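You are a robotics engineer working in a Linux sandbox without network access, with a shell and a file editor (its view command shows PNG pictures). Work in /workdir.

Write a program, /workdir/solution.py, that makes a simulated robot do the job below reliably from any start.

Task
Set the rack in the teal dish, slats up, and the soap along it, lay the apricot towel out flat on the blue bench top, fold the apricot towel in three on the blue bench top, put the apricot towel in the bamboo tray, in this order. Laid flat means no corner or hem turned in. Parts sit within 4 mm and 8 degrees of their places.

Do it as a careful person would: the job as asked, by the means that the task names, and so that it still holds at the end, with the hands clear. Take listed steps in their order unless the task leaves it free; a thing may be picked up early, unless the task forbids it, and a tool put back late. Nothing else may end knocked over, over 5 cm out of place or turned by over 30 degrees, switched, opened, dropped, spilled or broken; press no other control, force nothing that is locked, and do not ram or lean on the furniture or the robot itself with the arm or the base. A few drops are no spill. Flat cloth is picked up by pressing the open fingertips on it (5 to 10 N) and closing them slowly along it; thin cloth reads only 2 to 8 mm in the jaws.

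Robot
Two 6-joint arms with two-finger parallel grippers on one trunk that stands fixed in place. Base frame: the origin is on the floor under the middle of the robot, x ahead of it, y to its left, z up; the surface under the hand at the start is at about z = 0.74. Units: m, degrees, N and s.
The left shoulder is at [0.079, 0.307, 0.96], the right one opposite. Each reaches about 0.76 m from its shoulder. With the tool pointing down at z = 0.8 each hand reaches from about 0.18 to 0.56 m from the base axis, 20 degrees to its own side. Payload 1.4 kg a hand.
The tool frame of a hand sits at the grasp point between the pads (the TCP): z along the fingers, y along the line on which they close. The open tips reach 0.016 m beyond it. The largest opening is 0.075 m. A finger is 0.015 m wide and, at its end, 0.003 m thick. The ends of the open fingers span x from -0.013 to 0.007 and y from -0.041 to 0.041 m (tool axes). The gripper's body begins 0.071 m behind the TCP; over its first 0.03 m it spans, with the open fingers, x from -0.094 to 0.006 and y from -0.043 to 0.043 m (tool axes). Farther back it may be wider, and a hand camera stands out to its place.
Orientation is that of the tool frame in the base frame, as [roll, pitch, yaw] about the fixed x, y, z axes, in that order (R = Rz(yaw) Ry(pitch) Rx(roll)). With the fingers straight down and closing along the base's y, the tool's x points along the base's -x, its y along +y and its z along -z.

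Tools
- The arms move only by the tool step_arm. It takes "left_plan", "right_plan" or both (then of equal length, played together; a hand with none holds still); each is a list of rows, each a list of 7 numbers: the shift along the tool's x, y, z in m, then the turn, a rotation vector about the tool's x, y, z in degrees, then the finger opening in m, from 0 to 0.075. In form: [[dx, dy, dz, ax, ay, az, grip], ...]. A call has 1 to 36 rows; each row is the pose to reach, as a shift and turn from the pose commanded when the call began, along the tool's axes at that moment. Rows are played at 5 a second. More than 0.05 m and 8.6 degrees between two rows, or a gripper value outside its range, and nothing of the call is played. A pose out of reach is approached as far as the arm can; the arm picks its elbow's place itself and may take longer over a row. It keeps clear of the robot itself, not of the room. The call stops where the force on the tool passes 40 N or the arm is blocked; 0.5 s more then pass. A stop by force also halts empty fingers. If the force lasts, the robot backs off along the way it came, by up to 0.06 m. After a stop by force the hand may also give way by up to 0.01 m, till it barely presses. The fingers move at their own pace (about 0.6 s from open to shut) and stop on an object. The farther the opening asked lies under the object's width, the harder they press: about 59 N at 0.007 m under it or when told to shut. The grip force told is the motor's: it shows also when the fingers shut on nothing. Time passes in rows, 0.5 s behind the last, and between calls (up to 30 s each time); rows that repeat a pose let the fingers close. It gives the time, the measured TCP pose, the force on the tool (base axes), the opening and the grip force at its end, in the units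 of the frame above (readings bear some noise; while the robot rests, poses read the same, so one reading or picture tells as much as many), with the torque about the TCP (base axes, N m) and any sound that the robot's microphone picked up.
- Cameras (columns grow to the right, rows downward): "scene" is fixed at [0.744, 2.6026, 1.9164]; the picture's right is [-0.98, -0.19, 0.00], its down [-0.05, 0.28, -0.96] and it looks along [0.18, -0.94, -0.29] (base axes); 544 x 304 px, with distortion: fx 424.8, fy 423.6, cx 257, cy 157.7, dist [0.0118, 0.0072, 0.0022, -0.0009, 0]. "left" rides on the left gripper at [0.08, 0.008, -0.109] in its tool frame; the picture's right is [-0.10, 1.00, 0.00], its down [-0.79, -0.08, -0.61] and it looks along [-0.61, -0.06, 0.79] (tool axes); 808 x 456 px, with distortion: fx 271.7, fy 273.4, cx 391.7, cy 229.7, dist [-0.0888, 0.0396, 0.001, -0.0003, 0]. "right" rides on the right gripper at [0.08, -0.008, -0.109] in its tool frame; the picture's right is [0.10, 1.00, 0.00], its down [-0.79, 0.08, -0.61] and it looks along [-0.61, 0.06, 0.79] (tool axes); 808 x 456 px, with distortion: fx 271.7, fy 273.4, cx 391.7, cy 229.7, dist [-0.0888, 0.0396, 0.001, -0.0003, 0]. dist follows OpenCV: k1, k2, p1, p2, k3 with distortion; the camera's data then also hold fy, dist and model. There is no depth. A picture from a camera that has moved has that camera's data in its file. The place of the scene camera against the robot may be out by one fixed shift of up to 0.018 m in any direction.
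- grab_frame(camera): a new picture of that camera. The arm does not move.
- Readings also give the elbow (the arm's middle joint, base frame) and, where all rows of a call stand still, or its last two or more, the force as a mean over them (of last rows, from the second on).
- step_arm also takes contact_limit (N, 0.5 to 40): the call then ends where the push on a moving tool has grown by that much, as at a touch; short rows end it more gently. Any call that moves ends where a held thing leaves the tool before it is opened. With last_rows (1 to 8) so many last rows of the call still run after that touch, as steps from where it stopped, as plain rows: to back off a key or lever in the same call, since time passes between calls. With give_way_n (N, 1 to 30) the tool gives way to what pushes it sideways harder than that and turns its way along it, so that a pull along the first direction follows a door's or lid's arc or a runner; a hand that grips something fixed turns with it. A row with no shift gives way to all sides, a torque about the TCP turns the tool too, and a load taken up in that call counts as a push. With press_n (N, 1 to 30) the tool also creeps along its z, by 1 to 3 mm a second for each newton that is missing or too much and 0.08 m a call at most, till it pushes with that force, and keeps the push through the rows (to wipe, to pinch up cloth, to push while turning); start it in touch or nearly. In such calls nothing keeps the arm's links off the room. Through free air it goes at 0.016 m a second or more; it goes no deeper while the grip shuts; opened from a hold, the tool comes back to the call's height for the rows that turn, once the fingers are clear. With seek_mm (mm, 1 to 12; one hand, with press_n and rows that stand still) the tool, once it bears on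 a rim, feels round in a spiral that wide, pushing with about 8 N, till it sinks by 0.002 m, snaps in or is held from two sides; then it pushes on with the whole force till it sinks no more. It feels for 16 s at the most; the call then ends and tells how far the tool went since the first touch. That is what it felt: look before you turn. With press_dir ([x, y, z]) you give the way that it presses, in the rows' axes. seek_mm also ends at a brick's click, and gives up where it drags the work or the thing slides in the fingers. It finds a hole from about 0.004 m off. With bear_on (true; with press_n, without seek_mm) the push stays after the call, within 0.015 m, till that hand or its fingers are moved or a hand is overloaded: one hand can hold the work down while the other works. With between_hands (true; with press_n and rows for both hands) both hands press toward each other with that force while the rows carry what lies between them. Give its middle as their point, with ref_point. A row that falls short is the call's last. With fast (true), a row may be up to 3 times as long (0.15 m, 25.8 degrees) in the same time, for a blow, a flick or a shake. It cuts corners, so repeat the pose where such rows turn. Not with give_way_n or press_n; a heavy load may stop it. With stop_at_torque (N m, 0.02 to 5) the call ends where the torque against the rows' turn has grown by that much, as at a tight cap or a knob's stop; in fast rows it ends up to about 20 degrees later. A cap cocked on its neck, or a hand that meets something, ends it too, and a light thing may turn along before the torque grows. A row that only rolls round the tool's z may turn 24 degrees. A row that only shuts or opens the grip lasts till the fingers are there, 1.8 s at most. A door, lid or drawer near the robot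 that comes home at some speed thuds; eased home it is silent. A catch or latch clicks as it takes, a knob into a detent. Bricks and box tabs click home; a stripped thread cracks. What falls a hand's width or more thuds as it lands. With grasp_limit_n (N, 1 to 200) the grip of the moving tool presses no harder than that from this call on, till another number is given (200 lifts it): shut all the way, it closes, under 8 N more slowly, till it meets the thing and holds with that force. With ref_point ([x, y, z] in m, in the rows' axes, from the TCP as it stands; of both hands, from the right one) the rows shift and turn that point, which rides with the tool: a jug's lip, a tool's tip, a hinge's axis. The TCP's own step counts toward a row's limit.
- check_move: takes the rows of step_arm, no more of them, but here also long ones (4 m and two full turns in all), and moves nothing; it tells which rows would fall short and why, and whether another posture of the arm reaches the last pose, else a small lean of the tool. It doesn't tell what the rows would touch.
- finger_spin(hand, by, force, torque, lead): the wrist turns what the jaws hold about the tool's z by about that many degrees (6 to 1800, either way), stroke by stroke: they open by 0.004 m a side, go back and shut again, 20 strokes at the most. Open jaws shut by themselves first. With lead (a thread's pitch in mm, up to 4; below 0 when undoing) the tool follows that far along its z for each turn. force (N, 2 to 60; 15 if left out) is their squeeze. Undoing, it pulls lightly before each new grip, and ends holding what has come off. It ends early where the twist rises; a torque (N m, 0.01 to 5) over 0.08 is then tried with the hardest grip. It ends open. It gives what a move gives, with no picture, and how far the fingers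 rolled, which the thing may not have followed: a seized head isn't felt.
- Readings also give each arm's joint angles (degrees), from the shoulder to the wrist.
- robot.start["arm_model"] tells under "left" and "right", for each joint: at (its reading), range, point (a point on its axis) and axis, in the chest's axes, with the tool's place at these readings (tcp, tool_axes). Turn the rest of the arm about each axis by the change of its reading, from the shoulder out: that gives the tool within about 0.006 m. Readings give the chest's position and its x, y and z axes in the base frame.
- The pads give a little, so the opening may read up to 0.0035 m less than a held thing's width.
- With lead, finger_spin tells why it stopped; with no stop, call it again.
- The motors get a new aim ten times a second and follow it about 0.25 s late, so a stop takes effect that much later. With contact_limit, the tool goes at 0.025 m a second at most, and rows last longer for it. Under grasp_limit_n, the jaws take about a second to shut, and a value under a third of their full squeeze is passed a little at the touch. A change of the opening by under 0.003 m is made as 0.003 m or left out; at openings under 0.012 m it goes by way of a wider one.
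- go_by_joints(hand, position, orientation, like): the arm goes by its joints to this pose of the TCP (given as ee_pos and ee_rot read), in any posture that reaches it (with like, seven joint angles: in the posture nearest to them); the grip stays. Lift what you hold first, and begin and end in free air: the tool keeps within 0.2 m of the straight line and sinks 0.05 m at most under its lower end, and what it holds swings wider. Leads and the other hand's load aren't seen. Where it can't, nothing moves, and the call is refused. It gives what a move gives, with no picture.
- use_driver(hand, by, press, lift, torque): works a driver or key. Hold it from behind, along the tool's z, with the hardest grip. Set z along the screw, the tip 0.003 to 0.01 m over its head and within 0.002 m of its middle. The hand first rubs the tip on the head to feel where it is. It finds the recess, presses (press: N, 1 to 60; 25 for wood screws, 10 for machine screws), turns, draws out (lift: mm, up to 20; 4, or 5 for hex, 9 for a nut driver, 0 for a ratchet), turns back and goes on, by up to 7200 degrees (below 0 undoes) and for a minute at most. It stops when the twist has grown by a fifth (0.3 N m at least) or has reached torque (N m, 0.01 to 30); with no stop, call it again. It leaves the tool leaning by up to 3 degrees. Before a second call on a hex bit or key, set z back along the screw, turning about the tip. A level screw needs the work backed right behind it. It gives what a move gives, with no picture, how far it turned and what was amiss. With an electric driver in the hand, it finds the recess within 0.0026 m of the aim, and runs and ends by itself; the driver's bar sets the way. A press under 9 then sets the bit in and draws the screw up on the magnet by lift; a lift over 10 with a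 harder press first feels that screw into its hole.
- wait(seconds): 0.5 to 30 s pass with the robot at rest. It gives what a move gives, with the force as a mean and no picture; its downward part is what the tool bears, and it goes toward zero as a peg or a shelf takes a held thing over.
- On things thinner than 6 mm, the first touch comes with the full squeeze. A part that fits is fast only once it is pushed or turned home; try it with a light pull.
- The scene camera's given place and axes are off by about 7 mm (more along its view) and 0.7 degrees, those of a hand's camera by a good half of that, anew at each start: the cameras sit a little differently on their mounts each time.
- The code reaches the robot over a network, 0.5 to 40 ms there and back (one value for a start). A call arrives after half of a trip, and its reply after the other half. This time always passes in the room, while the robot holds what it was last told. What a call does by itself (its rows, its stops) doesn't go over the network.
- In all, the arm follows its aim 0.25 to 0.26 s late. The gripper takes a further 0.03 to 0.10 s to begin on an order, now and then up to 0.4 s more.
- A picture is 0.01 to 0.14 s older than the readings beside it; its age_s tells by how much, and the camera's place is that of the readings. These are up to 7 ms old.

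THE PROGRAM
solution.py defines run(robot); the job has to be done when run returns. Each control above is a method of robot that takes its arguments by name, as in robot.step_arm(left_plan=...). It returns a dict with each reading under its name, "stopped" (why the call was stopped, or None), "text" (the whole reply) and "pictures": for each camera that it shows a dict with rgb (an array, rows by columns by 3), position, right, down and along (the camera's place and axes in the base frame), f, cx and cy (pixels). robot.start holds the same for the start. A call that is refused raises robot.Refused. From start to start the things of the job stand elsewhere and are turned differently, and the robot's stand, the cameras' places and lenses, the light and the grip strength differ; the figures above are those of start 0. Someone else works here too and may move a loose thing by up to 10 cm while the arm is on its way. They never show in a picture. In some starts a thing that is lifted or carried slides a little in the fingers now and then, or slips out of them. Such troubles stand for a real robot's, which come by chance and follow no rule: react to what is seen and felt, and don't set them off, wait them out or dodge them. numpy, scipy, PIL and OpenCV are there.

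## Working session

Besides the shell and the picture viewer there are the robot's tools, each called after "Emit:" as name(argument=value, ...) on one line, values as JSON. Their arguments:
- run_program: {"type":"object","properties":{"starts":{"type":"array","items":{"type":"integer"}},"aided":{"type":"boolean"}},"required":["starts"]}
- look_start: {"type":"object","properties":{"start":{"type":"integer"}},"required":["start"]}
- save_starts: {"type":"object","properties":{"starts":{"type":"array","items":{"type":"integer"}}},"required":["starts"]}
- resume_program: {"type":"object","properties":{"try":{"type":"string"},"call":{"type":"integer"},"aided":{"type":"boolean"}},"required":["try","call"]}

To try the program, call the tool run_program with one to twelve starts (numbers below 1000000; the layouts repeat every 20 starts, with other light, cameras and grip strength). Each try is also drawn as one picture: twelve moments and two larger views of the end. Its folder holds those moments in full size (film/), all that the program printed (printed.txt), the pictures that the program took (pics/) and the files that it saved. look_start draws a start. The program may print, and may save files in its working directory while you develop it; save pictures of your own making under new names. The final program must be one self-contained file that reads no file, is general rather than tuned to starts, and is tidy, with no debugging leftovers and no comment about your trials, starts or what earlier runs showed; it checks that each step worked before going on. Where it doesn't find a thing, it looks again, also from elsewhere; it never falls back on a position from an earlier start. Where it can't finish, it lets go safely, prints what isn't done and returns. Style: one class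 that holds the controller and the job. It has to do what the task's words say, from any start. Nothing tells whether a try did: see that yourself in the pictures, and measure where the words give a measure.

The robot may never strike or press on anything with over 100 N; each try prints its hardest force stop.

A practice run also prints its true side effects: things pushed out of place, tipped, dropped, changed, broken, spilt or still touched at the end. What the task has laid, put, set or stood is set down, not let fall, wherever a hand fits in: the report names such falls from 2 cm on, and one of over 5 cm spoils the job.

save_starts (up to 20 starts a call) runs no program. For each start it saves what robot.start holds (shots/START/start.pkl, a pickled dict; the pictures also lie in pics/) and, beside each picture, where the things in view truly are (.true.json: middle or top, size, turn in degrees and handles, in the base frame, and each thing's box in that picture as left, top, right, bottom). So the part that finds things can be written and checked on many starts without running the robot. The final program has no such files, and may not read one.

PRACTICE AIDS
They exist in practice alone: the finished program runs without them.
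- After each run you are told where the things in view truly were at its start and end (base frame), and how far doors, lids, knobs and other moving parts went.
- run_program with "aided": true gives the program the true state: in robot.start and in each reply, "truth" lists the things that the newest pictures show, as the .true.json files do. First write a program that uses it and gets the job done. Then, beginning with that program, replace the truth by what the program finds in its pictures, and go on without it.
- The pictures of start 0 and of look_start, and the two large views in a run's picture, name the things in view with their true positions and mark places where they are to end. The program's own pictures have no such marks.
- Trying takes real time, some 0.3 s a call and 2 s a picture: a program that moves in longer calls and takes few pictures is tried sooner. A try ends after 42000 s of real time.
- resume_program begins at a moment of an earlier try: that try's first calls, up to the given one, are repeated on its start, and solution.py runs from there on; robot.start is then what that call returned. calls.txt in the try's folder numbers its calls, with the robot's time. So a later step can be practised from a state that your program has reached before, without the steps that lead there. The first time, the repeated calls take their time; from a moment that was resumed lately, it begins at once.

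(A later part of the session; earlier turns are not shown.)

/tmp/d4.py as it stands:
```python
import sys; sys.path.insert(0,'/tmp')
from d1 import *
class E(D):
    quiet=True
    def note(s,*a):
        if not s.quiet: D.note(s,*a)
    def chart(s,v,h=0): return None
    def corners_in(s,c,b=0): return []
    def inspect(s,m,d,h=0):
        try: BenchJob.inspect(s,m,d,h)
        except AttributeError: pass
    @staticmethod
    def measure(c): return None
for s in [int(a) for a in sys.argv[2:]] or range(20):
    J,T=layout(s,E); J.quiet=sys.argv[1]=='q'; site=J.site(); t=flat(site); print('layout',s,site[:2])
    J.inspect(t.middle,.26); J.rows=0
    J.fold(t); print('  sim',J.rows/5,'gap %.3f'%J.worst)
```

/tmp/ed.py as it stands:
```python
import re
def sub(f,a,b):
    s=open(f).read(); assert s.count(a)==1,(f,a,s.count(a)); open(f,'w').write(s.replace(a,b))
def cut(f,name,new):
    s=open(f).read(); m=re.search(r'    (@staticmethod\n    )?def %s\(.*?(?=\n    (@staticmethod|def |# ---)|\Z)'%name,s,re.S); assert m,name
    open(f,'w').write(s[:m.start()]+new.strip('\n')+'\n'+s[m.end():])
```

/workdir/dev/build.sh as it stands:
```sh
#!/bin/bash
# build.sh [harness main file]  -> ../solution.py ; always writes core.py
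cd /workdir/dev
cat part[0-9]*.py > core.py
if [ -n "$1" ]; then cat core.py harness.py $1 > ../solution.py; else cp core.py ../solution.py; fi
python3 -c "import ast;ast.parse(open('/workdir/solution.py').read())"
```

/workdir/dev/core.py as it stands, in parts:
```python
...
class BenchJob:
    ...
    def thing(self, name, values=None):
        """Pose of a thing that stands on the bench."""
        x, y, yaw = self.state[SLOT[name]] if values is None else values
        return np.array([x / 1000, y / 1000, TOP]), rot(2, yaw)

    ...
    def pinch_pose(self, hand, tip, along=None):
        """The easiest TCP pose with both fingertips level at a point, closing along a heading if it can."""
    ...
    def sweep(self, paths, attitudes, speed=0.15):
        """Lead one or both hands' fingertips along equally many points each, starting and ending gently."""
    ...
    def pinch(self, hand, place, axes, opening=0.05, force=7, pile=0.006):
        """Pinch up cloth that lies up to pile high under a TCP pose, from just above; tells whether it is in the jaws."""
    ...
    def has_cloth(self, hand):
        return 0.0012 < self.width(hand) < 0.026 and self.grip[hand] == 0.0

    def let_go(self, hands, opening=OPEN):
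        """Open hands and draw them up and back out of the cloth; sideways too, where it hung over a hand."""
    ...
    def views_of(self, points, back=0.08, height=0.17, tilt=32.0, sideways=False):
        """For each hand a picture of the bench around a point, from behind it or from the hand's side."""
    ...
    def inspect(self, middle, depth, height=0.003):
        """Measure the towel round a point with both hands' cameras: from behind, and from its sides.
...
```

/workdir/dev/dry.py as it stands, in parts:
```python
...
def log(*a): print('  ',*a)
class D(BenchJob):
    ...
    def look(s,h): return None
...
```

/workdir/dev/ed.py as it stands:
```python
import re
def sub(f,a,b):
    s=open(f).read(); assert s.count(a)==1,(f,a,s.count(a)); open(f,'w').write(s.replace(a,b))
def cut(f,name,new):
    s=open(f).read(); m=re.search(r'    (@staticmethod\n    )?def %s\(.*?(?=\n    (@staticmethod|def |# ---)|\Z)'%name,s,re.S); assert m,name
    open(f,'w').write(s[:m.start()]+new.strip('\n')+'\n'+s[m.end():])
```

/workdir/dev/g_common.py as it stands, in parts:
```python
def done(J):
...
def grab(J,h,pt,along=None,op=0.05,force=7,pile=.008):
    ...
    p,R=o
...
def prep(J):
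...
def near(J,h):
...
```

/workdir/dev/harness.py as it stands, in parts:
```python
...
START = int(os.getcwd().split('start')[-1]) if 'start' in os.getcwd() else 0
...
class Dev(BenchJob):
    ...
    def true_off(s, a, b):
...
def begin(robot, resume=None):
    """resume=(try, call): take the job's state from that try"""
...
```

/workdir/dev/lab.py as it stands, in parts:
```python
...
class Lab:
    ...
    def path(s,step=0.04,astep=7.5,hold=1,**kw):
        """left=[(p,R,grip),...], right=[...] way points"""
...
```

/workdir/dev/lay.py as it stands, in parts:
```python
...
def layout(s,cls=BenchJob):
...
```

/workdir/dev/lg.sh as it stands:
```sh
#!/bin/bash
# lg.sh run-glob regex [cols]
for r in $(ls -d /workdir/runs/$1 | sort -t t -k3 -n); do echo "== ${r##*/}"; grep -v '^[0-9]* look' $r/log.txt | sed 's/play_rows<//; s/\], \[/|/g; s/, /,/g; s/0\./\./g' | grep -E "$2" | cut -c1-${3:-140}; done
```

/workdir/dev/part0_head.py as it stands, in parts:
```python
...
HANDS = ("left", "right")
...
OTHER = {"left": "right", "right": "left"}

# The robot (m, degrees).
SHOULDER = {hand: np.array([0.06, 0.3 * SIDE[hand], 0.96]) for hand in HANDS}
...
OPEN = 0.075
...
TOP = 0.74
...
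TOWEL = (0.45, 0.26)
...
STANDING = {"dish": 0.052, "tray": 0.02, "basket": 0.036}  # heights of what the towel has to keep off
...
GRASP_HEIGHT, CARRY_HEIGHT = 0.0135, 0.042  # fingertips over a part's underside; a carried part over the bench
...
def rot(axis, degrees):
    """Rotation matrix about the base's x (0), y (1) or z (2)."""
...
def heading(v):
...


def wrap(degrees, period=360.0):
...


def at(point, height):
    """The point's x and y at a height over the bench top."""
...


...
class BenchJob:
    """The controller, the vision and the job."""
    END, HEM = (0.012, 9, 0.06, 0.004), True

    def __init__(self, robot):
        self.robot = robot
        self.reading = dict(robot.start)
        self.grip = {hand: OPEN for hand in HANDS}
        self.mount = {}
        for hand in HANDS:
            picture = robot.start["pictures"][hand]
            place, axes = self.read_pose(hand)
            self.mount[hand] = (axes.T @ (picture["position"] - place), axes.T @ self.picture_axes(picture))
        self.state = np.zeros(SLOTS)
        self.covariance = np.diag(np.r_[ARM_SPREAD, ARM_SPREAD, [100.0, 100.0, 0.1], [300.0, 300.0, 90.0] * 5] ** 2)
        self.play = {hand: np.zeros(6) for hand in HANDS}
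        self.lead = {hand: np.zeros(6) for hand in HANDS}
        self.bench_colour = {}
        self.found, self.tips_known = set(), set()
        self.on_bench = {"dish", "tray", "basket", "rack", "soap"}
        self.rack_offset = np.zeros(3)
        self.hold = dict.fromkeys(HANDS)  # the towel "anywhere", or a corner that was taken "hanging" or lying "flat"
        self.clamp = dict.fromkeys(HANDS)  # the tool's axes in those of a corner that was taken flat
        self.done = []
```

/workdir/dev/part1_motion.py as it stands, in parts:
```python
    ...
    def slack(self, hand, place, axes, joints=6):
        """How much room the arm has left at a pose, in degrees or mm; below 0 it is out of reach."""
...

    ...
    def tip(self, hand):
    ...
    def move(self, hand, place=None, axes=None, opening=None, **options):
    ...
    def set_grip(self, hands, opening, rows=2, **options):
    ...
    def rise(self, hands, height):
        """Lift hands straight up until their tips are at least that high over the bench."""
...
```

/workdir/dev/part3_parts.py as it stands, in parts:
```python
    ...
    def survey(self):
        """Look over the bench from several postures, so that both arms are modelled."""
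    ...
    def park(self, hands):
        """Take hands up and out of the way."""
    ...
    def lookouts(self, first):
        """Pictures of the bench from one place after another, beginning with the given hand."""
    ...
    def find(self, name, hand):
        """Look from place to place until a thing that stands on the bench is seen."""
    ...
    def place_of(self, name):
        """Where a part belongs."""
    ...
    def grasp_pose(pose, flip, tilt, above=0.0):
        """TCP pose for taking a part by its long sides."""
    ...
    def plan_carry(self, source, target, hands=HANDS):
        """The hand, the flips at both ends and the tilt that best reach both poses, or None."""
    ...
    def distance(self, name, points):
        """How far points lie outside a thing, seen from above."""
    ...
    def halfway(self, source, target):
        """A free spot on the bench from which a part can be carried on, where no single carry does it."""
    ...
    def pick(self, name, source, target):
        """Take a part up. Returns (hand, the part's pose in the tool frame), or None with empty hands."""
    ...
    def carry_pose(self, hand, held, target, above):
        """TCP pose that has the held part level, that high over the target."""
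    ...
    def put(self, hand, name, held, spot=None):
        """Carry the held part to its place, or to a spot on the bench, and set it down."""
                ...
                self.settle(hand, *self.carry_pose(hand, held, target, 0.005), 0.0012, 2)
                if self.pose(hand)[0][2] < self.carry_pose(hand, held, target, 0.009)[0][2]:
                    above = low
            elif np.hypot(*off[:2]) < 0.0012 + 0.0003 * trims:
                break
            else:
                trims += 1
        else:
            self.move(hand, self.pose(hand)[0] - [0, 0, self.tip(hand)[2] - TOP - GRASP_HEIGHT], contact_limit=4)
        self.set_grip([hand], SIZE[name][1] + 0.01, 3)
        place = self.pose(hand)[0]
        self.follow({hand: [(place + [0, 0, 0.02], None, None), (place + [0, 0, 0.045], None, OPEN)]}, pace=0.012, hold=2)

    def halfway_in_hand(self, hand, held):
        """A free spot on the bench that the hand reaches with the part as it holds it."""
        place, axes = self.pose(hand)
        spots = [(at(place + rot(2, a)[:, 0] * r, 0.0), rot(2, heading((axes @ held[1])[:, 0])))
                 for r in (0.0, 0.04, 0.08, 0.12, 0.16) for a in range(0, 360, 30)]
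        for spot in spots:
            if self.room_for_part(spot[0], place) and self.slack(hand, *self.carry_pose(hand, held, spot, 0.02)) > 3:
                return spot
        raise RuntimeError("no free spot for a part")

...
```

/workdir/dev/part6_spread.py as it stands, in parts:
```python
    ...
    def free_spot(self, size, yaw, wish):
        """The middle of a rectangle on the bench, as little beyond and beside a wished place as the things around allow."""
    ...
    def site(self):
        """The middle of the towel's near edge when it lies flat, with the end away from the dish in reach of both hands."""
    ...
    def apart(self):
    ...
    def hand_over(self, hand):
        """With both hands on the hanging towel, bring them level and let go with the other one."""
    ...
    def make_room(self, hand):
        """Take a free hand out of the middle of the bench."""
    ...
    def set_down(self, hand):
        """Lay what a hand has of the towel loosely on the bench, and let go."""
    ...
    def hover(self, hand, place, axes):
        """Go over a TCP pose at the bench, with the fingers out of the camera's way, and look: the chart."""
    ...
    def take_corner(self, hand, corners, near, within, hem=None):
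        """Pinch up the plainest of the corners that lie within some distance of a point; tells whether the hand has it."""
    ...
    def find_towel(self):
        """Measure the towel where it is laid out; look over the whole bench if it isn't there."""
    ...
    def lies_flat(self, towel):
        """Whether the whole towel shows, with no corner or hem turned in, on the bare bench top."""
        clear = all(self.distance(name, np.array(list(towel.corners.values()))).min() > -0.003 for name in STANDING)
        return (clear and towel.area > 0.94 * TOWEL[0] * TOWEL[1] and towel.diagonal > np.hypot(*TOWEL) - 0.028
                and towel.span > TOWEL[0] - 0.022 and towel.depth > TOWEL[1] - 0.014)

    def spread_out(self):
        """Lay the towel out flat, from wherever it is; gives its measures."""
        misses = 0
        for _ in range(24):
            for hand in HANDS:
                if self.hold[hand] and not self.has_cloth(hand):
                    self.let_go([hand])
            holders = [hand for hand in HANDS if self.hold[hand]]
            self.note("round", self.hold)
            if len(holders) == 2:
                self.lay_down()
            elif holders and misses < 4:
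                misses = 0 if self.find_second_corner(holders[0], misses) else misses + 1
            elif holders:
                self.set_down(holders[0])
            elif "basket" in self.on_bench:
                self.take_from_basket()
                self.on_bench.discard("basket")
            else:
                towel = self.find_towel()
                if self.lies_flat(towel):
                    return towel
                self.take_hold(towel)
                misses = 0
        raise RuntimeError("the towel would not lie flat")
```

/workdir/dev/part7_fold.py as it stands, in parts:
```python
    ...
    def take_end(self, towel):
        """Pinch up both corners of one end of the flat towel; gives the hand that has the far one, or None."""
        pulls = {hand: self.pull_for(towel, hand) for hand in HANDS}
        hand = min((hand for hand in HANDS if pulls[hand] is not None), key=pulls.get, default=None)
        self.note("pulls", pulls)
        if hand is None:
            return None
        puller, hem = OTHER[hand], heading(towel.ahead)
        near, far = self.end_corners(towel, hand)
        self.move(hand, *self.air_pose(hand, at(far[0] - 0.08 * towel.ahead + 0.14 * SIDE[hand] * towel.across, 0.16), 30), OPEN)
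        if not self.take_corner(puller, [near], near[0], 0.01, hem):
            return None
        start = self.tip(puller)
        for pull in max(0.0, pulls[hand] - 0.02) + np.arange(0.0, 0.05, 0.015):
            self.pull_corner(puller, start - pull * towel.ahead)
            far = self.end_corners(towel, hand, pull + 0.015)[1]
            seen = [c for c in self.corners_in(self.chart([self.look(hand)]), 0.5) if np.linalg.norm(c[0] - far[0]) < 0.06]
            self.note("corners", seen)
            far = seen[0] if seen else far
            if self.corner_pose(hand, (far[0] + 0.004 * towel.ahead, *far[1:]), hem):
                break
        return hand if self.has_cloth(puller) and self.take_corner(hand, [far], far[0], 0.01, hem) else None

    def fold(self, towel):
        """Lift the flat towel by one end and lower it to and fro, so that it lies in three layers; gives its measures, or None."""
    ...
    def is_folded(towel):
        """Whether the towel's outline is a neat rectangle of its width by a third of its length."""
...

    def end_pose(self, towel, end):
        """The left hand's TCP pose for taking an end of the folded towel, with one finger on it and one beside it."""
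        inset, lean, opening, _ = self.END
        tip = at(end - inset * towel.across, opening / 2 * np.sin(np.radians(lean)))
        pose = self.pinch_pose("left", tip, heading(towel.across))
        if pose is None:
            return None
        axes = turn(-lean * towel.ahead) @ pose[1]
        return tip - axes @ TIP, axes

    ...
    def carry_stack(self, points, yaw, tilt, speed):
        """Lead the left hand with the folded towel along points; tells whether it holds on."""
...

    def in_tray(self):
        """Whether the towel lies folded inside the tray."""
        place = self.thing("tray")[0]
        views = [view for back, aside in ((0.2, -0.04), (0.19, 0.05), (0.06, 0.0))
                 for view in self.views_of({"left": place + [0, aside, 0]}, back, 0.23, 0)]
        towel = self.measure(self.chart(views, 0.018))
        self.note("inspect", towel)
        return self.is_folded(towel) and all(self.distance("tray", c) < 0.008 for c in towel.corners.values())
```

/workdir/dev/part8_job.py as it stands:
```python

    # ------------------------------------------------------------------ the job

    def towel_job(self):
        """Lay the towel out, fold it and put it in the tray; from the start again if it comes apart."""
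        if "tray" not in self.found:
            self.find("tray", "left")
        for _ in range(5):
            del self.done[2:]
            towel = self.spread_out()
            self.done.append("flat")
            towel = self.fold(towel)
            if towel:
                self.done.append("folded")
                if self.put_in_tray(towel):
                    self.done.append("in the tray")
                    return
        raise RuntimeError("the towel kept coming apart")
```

View /tmp/z.png

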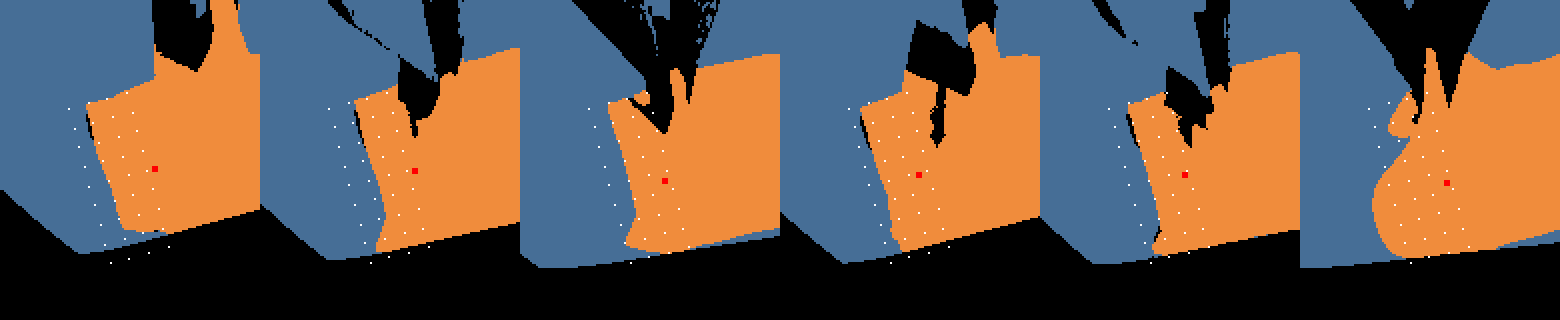

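```bash
cd /workdir/dev; python3 - <<'E'
from ed import *
s=open('part7_fold.py').read()
i=s.index('    def end_pose(self, towel, end):'); j=s.index('    def in_tray(self):')
s=s[:i]+'''    def carry_stack(self, points, yaw, tilt=0.0, speed=0.1):
        """Lead the left hand with the folded towel along points; tells whether it holds on."""
        roll = np.clip(yaw - heading(points[-1] - SHOULDER["left"]), -104, 104)
        self.sweep({"left": points}, {"left": (tilt, roll, 0)}, speed)
        return self.has_cloth("left")

    def take_stack(self, towel, inset):
        """Pinch the folded towel that far from its left end and lift it there; gives the hand's yaw if all layers came along."""
        hand, end = "left", towel.middle + towel.across * towel.span / 2
        pose = self.pinch_pose(hand, end - inset * towel.across, heading(towel.across))
        self.make_room(OTHER[hand])
        end = pose and self.edge_near(self.hover(hand, pose[0] + [0, 0, 0.02], pose[1]), end, towel.across)
        pose = None if end is None else self.pinch_pose(hand, end - inset * towel.across, heading(towel.across))
        if pose and self.pinch(hand, *pose, 0.06, 9, pile=0.03) and self.width(hand) > 0.006:
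            start, yaw = self.tip(hand), wrap(heading(pose[1][:, 1]) - 90)
            self.carry_stack([at(start, 0.05), at(start - 0.08 * towel.across, 0.135)], yaw)
            chart = self.chart([self.look(hand)])
            spots = [end - i * towel.across + j * towel.ahead for i in (0.025, 0.035, 0.045) for j in np.arange(0.0, 0.06, 0.01)]
            self.note("stack", inset, self.width(hand), self.cells(chart, chart.cloth, spots).mean().round(2))
            if self.cells(chart, chart.cloth, spots).mean() < 0.4 and self.has_cloth(hand):
                self.hold[hand] = "anywhere"
                return yaw
            self.carry_stack([at(start, 0.04), at(start, 0.02)], yaw)
        self.note("thin", inset, self.width(hand))
        self.let_go([hand], 0.04)
        return None

    def put_in_tray(self, towel):
        """Carry the folded towel by one end and lay it in the tray; tells whether it lies there."""
        hand = "left"
        self.views_of({hand: self.thing("tray")[0]}, 0.17, 0.22, 5)
        for inset in self.INSETS:
            yaw = self.take_stack(towel, inset)
            if yaw is not None:
                break
            towel = self.inspect(towel.middle, TOWEL[0] / 3, 0.012)
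            if not self.is_folded(towel):
                return False
        else:
            return False
        place, axes = self.thing("tray")
        axes = rot(2, wrap(heading(axes[:, 0]), 180))
        turned = yaw + heading(axes[:, 0]) + 90 - heading(towel.ahead)
        if not self.carry_stack([at(self.tip(hand) - 0.02 * towel.across, 0.285)], yaw):
            return False
        self.note("lifted")
        for tilt, steps in self.LAYS:
            lower = [at(place + axes @ [x, y, 0], z) for x, y, z in steps]
            if not self.carry_stack(lower[:1], turned):
                return False
            self.note("over tray")
            if not self.carry_stack(lower[1:], turned, tilt, 0.08):
                return False
            self.note("down", tilt)
        self.let_go([hand], 0.04)
        return self.in_tray()

'''+s[j:]
open('part7_fold.py','w').write(s)
sub('part7_fold.py','''        return hand if self.has_cloth(puller) and self.take_corner(hand, [far], far[0], 0.01, hem) else None
''','''        if self.has_cloth(puller) and self.take_corner(hand, [far], far[0], 0.01, hem):
            return hand
        self.let_go([puller])
        return None
''')
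sub('part0_head.py','    END, HEM = (0.012, 9, 0.06, 0.004), True\n','''    HEM, INSETS = True, (0.032, 0.042, 0.036, 0.05)
    LAYS = [(0, [(.13, 0, .285), (.13, 0, .225), (.09, 0, .18), (.0, 0, .125), (-.07, 0, .07), (-.1, 0, .04), (-.1, 0, .022)])]
''')
sub('part6_spread.py','''        for _ in range(24):
            for hand in HANDS:''','''        for attempt in range(24):
            for hand in HANDS:''')
sub('part6_spread.py','''                if self.lies_flat(towel):
                    return towel''','''                if attempt and self.lies_flat(towel):
                    return towel''')
sub('part6_spread.py','"""Lay the towel out flat, from wherever it is; gives its measures."""','"""Lay the towel out flat anew, from wherever it is; gives its measures."""')
sub('part6_spread.py','towel.depth > TOWEL[1] - 0.014','towel.depth > TOWEL[1] - 0.005')
cut('part3_parts.py','seat','''
    def sits(self, name, pose, within, turned):
        """Whether a part with that pose lies level in its place."""
        place, axes = self.place_of(name)
        off, twist = pose[0] - place, wrap(heading(pose[1][:, 0]) - heading(axes[:, 0]), 180)
        return abs(off[2]) < 0.004 and pose[1][2, 2] > np.cos(np.radians(5)) and np.hypot(*off[:2]) < within and abs(twist) < turned

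    def seat(self, name, source):
        """Bring a part from a pose, if that is known, to its place and check it there; again if it isn't well within the limits."""
        hand = "right" if name == "rack" else "left"
        for attempt in range(8):
            if "dish" not in self.found:
                self.find("dish", hand)
            if source is None:
                source = next(filter(None, (self.part_seen(view, name) for view in self.lookouts(hand))), None)
            if source is None:
                raise RuntimeError(f"the {name} is not to be seen")
            taken = self.pick(name, source, self.place_of(name))
            if taken:
                hand, held = taken
                direct = self.slack(hand, *self.carry_pose(hand, held, self.place_of(name), 0.02)) > 0
                self.put(hand, name, held, None if direct else self.halfway(source, self.place_of(name)))
            view = self.look(hand)
            source = self.part_seen(view, name) if taken else None
            if source is not None and "dish" in view.seen and self.sits(name, source, 0.0022 + 0.0003 * attempt, 4.5):
                if name == "rack":
                    place, axes = self.place_of(name)
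                    self.rack_offset = axes.T @ (source[0] - place) * [1, 1, 0]
                return
        raise RuntimeError(f"the {name} would not sit in its place")

    def check_parts(self):
        """Look whether the soap is still in its place; if not, seat it again, after the rack if that is out as well."""
        for above in (0.05, 0.065, 0.04):
            place = self.place_of("soap")
            hand, flip, _, tilt = self.plan_carry(place, place) or ("left", 0, 0, 24)
            self.make_room(OTHER[hand])
            self.rise([hand], 0.09)
            self.move(hand, *self.grasp_pose(place, flip, tilt, above), OPEN, hold=1)
            view = self.look(hand)
            soap = self.part_seen(view, "soap")
            if soap is not None and self.sits("soap", soap, 0.0036, 7):
                return
        if soap is None or self.distance("dish", soap[0]) > 0.02:
            rack = self.part_seen(view, "rack")
            if rack is None or not self.sits("rack", rack, 0.0036, 7):
                self.seat("rack", rack)
        self.seat("soap", soap)
''')
open('part8_job.py','w').write('''
    # ------------------------------------------------------------------ the job

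    def towel_job(self):
        """Lay the towel out, fold it and put it in the tray; from the start again if it comes apart."""
        if "tray" not in self.found:
            self.find("tray", "left")
        for _ in range(6):
            self.steps_done = 2
            towel = self.spread_out()
            self.steps_done = 3
            self.check_parts()
            towel = self.fold(towel)
            if towel:
                self.steps_done = 4
                if self.put_in_tray(towel):
                    self.steps_done = 5
                    return
        raise RuntimeError("the towel kept coming apart")

    def let_go_safely(self):
        """Set down whatever the hands hold."""
        if all(self.hold.values()):
            self.hand_over("left")
        for hand in HANDS:
            if self.hold[hand]:
                self.set_down(hand)
            elif self.grip[hand] == 0.0:
                self.lower_part(hand)
                self.set_grip([hand], OPEN, 3)

    def run(self):
        try:
            self.survey()
            for name in ("rack", "soap"):
                self.seat(name, self.thing(name) if name in self.found else None)
                self.steps_done += 1
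            self.towel_job()
            self.check_parts()
        except (RuntimeError, self.robot.Refused) as trouble:
            print(f"Stopped: {trouble}. Not done: {', '.join(STEPS[self.steps_done:] or STEPS[1:2])}.")
            self.let_go_safely()
        self.park(HANDS)

''')
sub('part3_parts.py','''            self.move(hand, self.pose(hand)[0] - [0, 0, self.tip(hand)[2] - TOP - GRASP_HEIGHT], contact_limit=4)
''','''            self.lower_part(hand)
''')
sub('part3_parts.py','''    def halfway_in_hand(self, hand, held):''','''    def lower_part(self, hand):
        """Go straight down with a held part till it touches."""
        self.move(hand, self.pose(hand)[0] - [0, 0, self.tip(hand)[2] - TOP - GRASP_HEIGHT], contact_limit=4)

    def halfway_in_hand(self, hand, held):''')
sub('part0_head.py','        self.done = []\n','        self.steps_done = 0\n')
sub('part0_head.py','''# The robot (m, degrees).''','''STEPS = ("the rack in the dish", "the soap on the rack", "the towel laid flat", "the towel folded", "the towel in the tray")

# The robot (m, degrees).''')
E
cat > /tmp/m.py <<'E'
def main(J):
    J.let_go(HANDS,0.05); J.note('flat'); STANDING["rack"]=0.0; site=J.site(); J.site=site.copy
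    t=J.find_towel()
    f=J.fold(t); log('FOLDED',f is not None)
    if f is None: return
    log('TRAY',J.put_in_tray(f))
def run(robot):
    J = begin(robot,('021_start147',160))
    for k in ('FOLD','ROLL','END','LIMIT','ROUNDS'): J.__dict__.pop(k,None)
    J.SNAP={k:['left'] for k in ('over tray','down')}; J.clamp=dict.fromkeys(HANDS); J.hold=dict.fromkeys(HANDS,'flat')
    base=J.LAYS[0][1]
    relift=base[:-1]+[(-.095,0,.025),(-.085,0,.075),(-.105,0,.06),(-.1,0,.022)]
    J.LAYS=[(0,base),(-25,base),(0,relift),(0,base)]
    try: main(J)
    except Exception: print(traceback.format_exc()[-600:])
    done(J)
E
cat g_common.py /tmp/m.py > m.py; ./build.sh m.py; cat > /tmp/d6.py <<'E'
import sys; sys.path.insert(0,'/tmp')
from dry import *
class E(D):
    def note(s,*a): pass
    def chart(s,v,h=0): return SimpleNamespace(cloth=None)
    def cells(s,*a): return np.zeros(3)
    def edge_near(s,c,p,o): return p
    def width(s,h): return .008
    def measure(s,c): return None
    def part_seen(s,v,n): return s.place_of(n)
for s in [int(a) for a in sys.argv[1:]] or range(20):
    J,T=layout(s,E); site=J.site(); side=-1 if site[1]>0 else 1
    stack=J.free_spot((TOWEL[0]/3+.02,TOWEL[1]+.02),-15*side,(.56,-.02*side)); a=rot(2,-15*side)
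    print('layout',s,stack[:2],J.thing('tray')[0][:2],round(wrap(heading(J.thing('tray')[1][:,0]),180)))
    J.put_in_tray(SimpleNamespace(middle=stack,ahead=a[:,0],across=a[:,1],span=.282)); J.check_parts(); J.park(HANDS)
E
PYTHONPATH=$PYTHONPATH:. python3 /tmp/d6.py 2>&1 | cut -c1-150 | head -70
```

```text
layout 0 [ 0.57 -0.03] [0.472 0.482] -2
layout 1 [0.56 0.02] [0.433 0.551] -4
layout 2 [ 0.56 -0.02] [0.37  0.478] 5
layout 3 [0.56 0.02] [0.423 0.463] -4
layout 4 [ 0.56 -0.02] [0.419 0.403] -5
layout 5 [0.59 0.05] [0.528 0.512] -7
layout 6 [0.56 0.02] [0.435 0.388] 1
layout 7 [0.57 0.02] [0.542 0.451] 0
layout 8 [ 0.585 -0.02 ] [0.53  0.359] 4
layout 9 [ 0.56 -0.02] [0.474 0.36 ] -8
layout 10 [0.56 0.02] [0.465 0.474] 2
layout 11 [0.625 0.03 ] [0.532 0.622] 1
layout 12 [0.56 0.02] [0.426 0.503] 5
layout 13 [0.62 0.03] [0.511 0.501] 1
layout 14 [0.56 0.02] [0.379 0.476] -5
layout 15 [0.56 0.09] [0.523 0.386] 4
layout 16 [0.61 0.02] [0.515 0.531] -3
layout 17 [0.56 0.02] [0.472 0.47 ] -6
layout 18 [0.56 0.02] [0.477 0.397] -5
layout 19 [0.62 0.02] [0.535 0.554] 4
```

```bash
cd /workdir/dev; python3 - <<'E'
from ed import *
sub('part7_fold.py','''                self.hold[hand] = "anywhere"
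                return yaw''','''                return yaw''')
E
cat g_common.py /tmp/m.py > m.py; ./build.sh m.py
```

```text
(no output)
```

Emit:
resume_program(try="021_start147", call=160, aided=true)

```text
start 147: the program ran to its end; ended at 446 s after 79 calls; force stops 0; side effects: none; picture: runs/034_start147/film.png
truly, at the start (base frame, m): teal soap dish middle [0.423, -0.034, 0.748], turned -88.0 degrees; slatted soap rack middle [0.422, -0.153, 0.751], turned 151.0 degrees; lavender guest soap middle [0.438, 0.134, 0.752], turned 132.0 degrees; apricot towel middle [0.521, -0.329, 0.76], its own corners [[0.439, -0.226, 0.769], [0.42, -0.405, 0.747], [0.593, -0.435, 0.782], [0.622, -0.247, 0.747]], 31% lying open; blue bench top top [0.678, 0.12, 0.74], turned -90.0 degrees; guest tray top [0.542, 0.451, 0.745], turned -90.0 degrees; towel basket middle [0.523, -0.33, 0.757], turned -96.0 degrees
truly, at the end (base frame, m): teal soap dish middle [0.423, -0.034, 0.748], turned -88.0 degrees; slatted soap rack middle [0.412, -0.157, 0.751], turned 146.0 degrees; lavender guest soap middle [0.438, 0.134, 0.752], turned 132.0 degrees; apricot towel middle [0.553, 0.442, 0.756], its own corners [[0.429, 0.359, 0.759], [0.682, 0.406, 0.76], [0.675, 0.492, 0.748], [0.426, 0.498, 0.748]], 36% lying open; blue bench top top [0.678, 0.12, 0.74], turned -90.0 degrees; guest tray top [0.542, 0.451, 0.745], turned -90.0 degrees; bamboo tray middle [0.542, 0.451, 0.75], turned -90.0 degrees; towel basket middle [0.522, -0.333, 0.757], turned -96.0 degrees
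239 w 0.0749 0.0746 sim 446.4 real 1567
```

```bash
cd /workdir/dev; ./lg.sh '034*' '##|FOLD|TRAY|take_stack' 190 | tail -23 | sed 's/F\[[^]]*\]//g' | cut -c1-190; python3 sh.py 4 400 '034*:204~999'
```

```text
  ## stroke 194 LA21 RB6 [[490,128,310|542,-94,309|664,-92,3|612,165,3]] box [[490,131|547,-123|664,-92|612,165]] top 326 .36
  ## stroke 195 LA15 RB7 [[611,159,158|660,-68,155|664,-92,3|612,165,3]] box [[481,125|539,-127|664,-92|612,165]] top 174 .37
  ## stroke 196 LA23 RB11 [[494,132,31|548,-98,18|663,-92,3|612,165,3]] box [[481,125|538,-127|667,-95|612,165]] top 47 .35
  ## stroke 198 [[484,133,27|539,-101,19|660,-94,3|612,164,3]] box [[484,133|532,-128|660,-96|612,164]] top 43 .35
  ## inspect0 201 mid [.572 .019] yaw 13 span .278 depth .159 ext [.166 .284] area .0423 diag .293 flat False TRUE .35 top 43 diag 288 275 [[485,132,27|540,-102,19|661,-95,3|613,163,3]] 
  ## inspect 204 mid [.571 .018] yaw 14 span .278 depth .155 ext [.16  .282] area .0414 diag .289 flat False TRUE .35 top 43 diag 288 275 [[484,132,27|539,-102,19|660,-95,3|612,163,3]] 
FOLDED True
207 376.3 hover<take_stack 12 L[.519 .115 .077] w.0749  
210 38.1 press<pinch<take_stack<put_in_tray 8 L[.546 .119 .008] w.0601  
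211 384.1 press<pinch<take_stack<put_in_tray 9 L[.549 .112 .003] w.0112  
213 388.1 sweep<carry_stack<take_stack 12 L[.559 .041 .116] w.0109  
  ## stack 214 .032 .0109 .0 LD64 [[487,65,115|535,-79,21|658,-75,3|603,86,103]] .22
  ## lifted 215 LD59 [[486,46,251|558,-3,71|647,65,70|597,68,259]] .11
  ## over tray 216 LD49 [[643,378,258|734,400,83|690,494,56|675,488,239]] .1
  ## down 218 0 LD45 [[443,379,51|679,380,21|664,487,8|440,487,8]] box [[453,502|443,379|693,368|681,521]] top 60 .31
  ## over tray 220 LD50 [[637,388,252|716,422,63|653,499,43|659,488,221]] .1
  ## down 222 -25 LD49 [[463,394,67|688,406,33|665,500,8|447,502,8]] box [[447,502|463,394|700,388|675,548]] top 71 .31
  ## over tray 224 LD53 [[639,384,239|720,427,50|670,504,26|655,489,209]] .1
  ## down 226 0 LD51 [[437,392,41|678,423,21|695,496,8|438,502,8]] box [[438,502|437,392|683,384|659,556]] top 58 .33
  ## over tray 228 LD50 [[642,386,241|722,437,61|692,503,27|653,482,221]] .11
  ## down 230 0 LD47 [[439,385,35|687,414,20|680,500,8|434,495,8]] box [[434,495|439,385|694,374|676,541]] top 56 .33
  ## inspect 239 mid [.56  .457] yaw 1 span .164 depth .265 ext [.273 .177] area .0409 diag .293 flat False TRUE .36 top 41 diag 279 272 [[433,367,19|686,414,20|679,500,8|430,506,8]] 
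TRAY True
```

View /tmp/z.png

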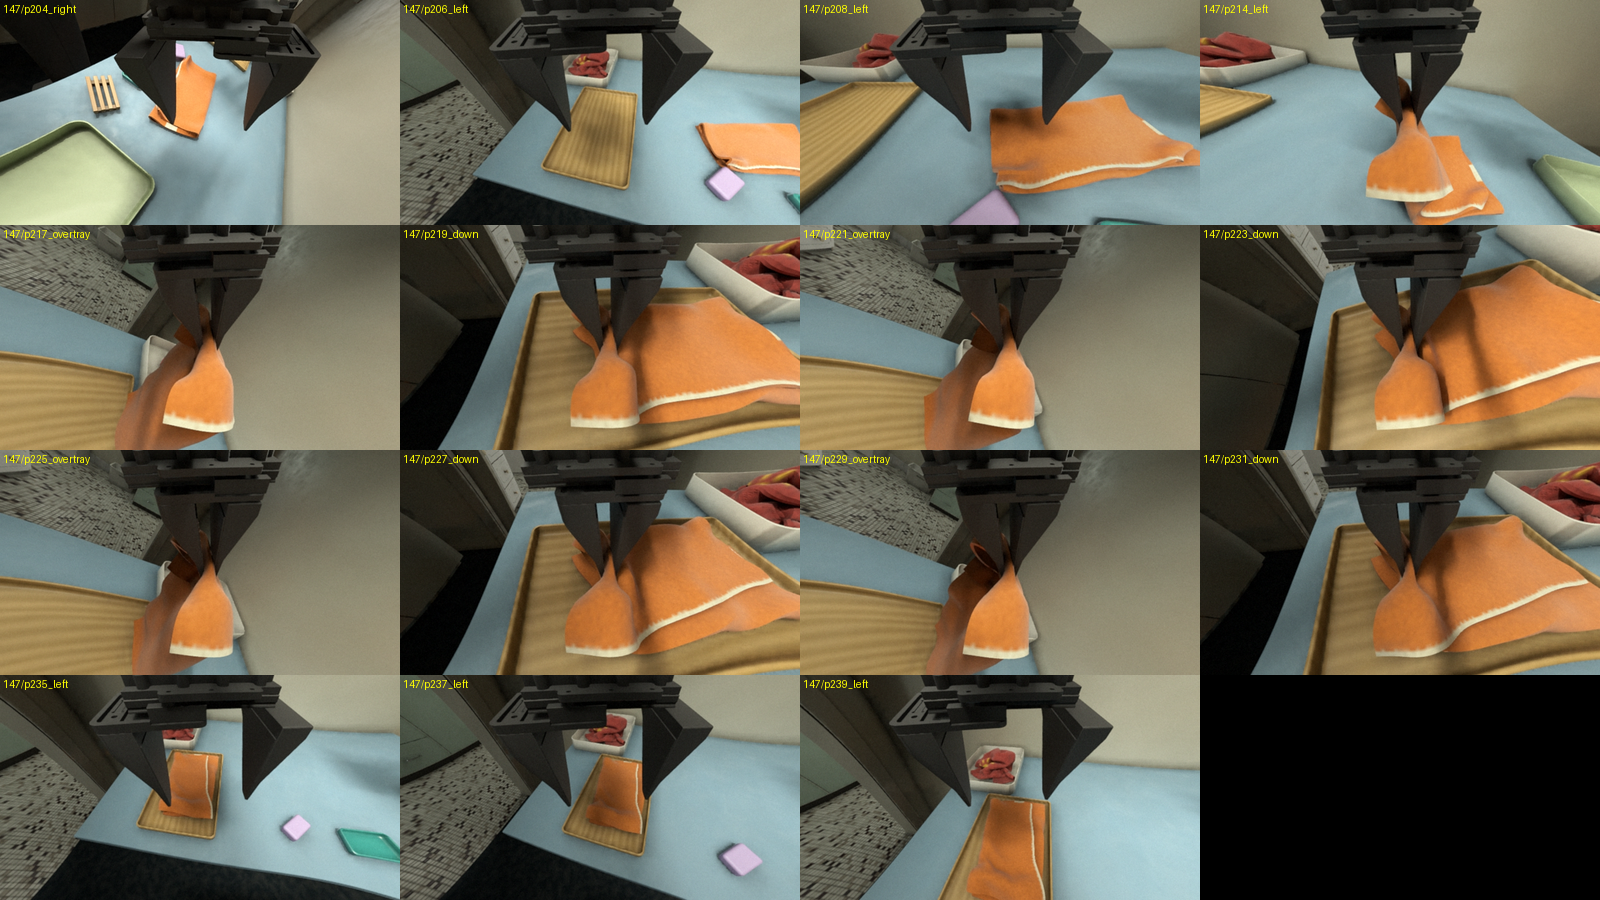

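```bash
cd /workdir/dev; python3 - <<'E'
from ed import *
sub('part0_head.py','''    HEM, INSETS = True, (0.032, 0.042, 0.036, 0.05)
    LAYS = [(0, [(.13, 0, .285), (.13, 0, .225), (.09, 0, .18), (.0, 0, .125), (-.07, 0, .07), (-.1, 0, .04), (-.1, 0, .022)])]
''','''    HEM = True
''')
cut('part7_fold.py','carry_stack','''
    def carry_stack(self, points, yaw, speed=0.1):
        """Lead the left hand with the folded towel along points; tells whether it holds on."""
        roll = np.clip(yaw - heading(points[-1] - SHOULDER["left"]), -104, 104)
        self.sweep({"left": points}, {"left": (0, roll, 0)}, speed)
        return self.has_cloth("left")
''')
cut('part7_fold.py','put_in_tray','''
    def put_in_tray(self, towel):
        """Carry the folded towel by one end and lay it in the tray; tells whether it lies there."""
        hand = "left"
        self.views_of({hand: self.thing("tray")[0]}, 0.17, 0.22, 5)
        for inset in (0.032, 0.042, 0.036, 0.05):
            yaw = self.take_stack(towel, inset)
            if yaw is not None:
                break
            towel = self.inspect(towel.middle, TOWEL[0] / 3, 0.012)
            if not self.is_folded(towel):
                return False
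        else:
            return False
        place, axes = self.thing("tray")
        axes = rot(2, wrap(heading(axes[:, 0]), 180))
        turned = yaw + heading(axes[:, 0]) + 90 - heading(towel.ahead)
        steps = (0.085, 0.285), (0.085, 0.225), (0.045, 0.18), (-0.045, 0.125), (-0.115, 0.07), (-0.145, 0.04), (-0.145, 0.022)
        lower = [at(place + axes @ [ahead + inset, 0.005, 0.0], up) for ahead, up in steps]
        held = (self.carry_stack([at(self.tip(hand) - 0.02 * towel.across, 0.285)], yaw)
                and self.carry_stack(lower[:1], turned) and self.carry_stack(lower[1:], turned, 0.08))
        self.note("down")
        self.let_go([hand], 0.04)
        return held and self.in_tray()
''')
E
cat > /tmp/full.py <<'E'
def run(robot):
    J = begin(robot); J.LIMIT=540; J.HEM=START%20 in (0,4,8,11,15,1)
    for name in ('fold','put_in_tray','check_parts','seat'):
        def wrap_(f,name):
            def g(*a):
                r=f(*a); log('  ##',name.upper(),J.robot.n,round(J.robot.time),bool(r),J.true_off('rack','dish'),'|',J.true_off('soap','dish')); return r
            return g
        setattr(Dev,name,wrap_(getattr(Dev,name),name))
    try: J.run()
    except Exception: print(traceback.format_exc()[-600:])
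    print('steps',J.steps_done); done(J)
E
cat g_common.py /tmp/full.py > m.py; ./build.sh m.py; PYTHONPATH=$PYTHONPATH:. python3 /tmp/d6.py 2>&1 | grep -v ^layout | head; PYTHONPATH=$PYTHONPATH:. python3 /tmp/d4.py q 2>&1 | grep -E "GUARD|SHORT|CAMERA|Error|Trace" -B1 | cut -c1-130 | head -20; python3 -m pyflakes core.py 2>&1 | head
```

```text
layout 1 [0.44 0.07]
   GUARD 0.002 [11, 12] ['take_end', 'take_corner', 'hover', 'follow']
   GUARD 0.007 [11, 12] ['take_corner', 'pinch', 'move', 'follow']
   GUARD 0.011 [11, 12] ['<module>', 'fold', 'lead_edge', 'sweep']
--
layout 10 [0.465 0.065]
   CAMERA right 0.017 ['fold', 'take_end', 'take_corner', 'pinch']
python3.13: No module named pyflakes
```

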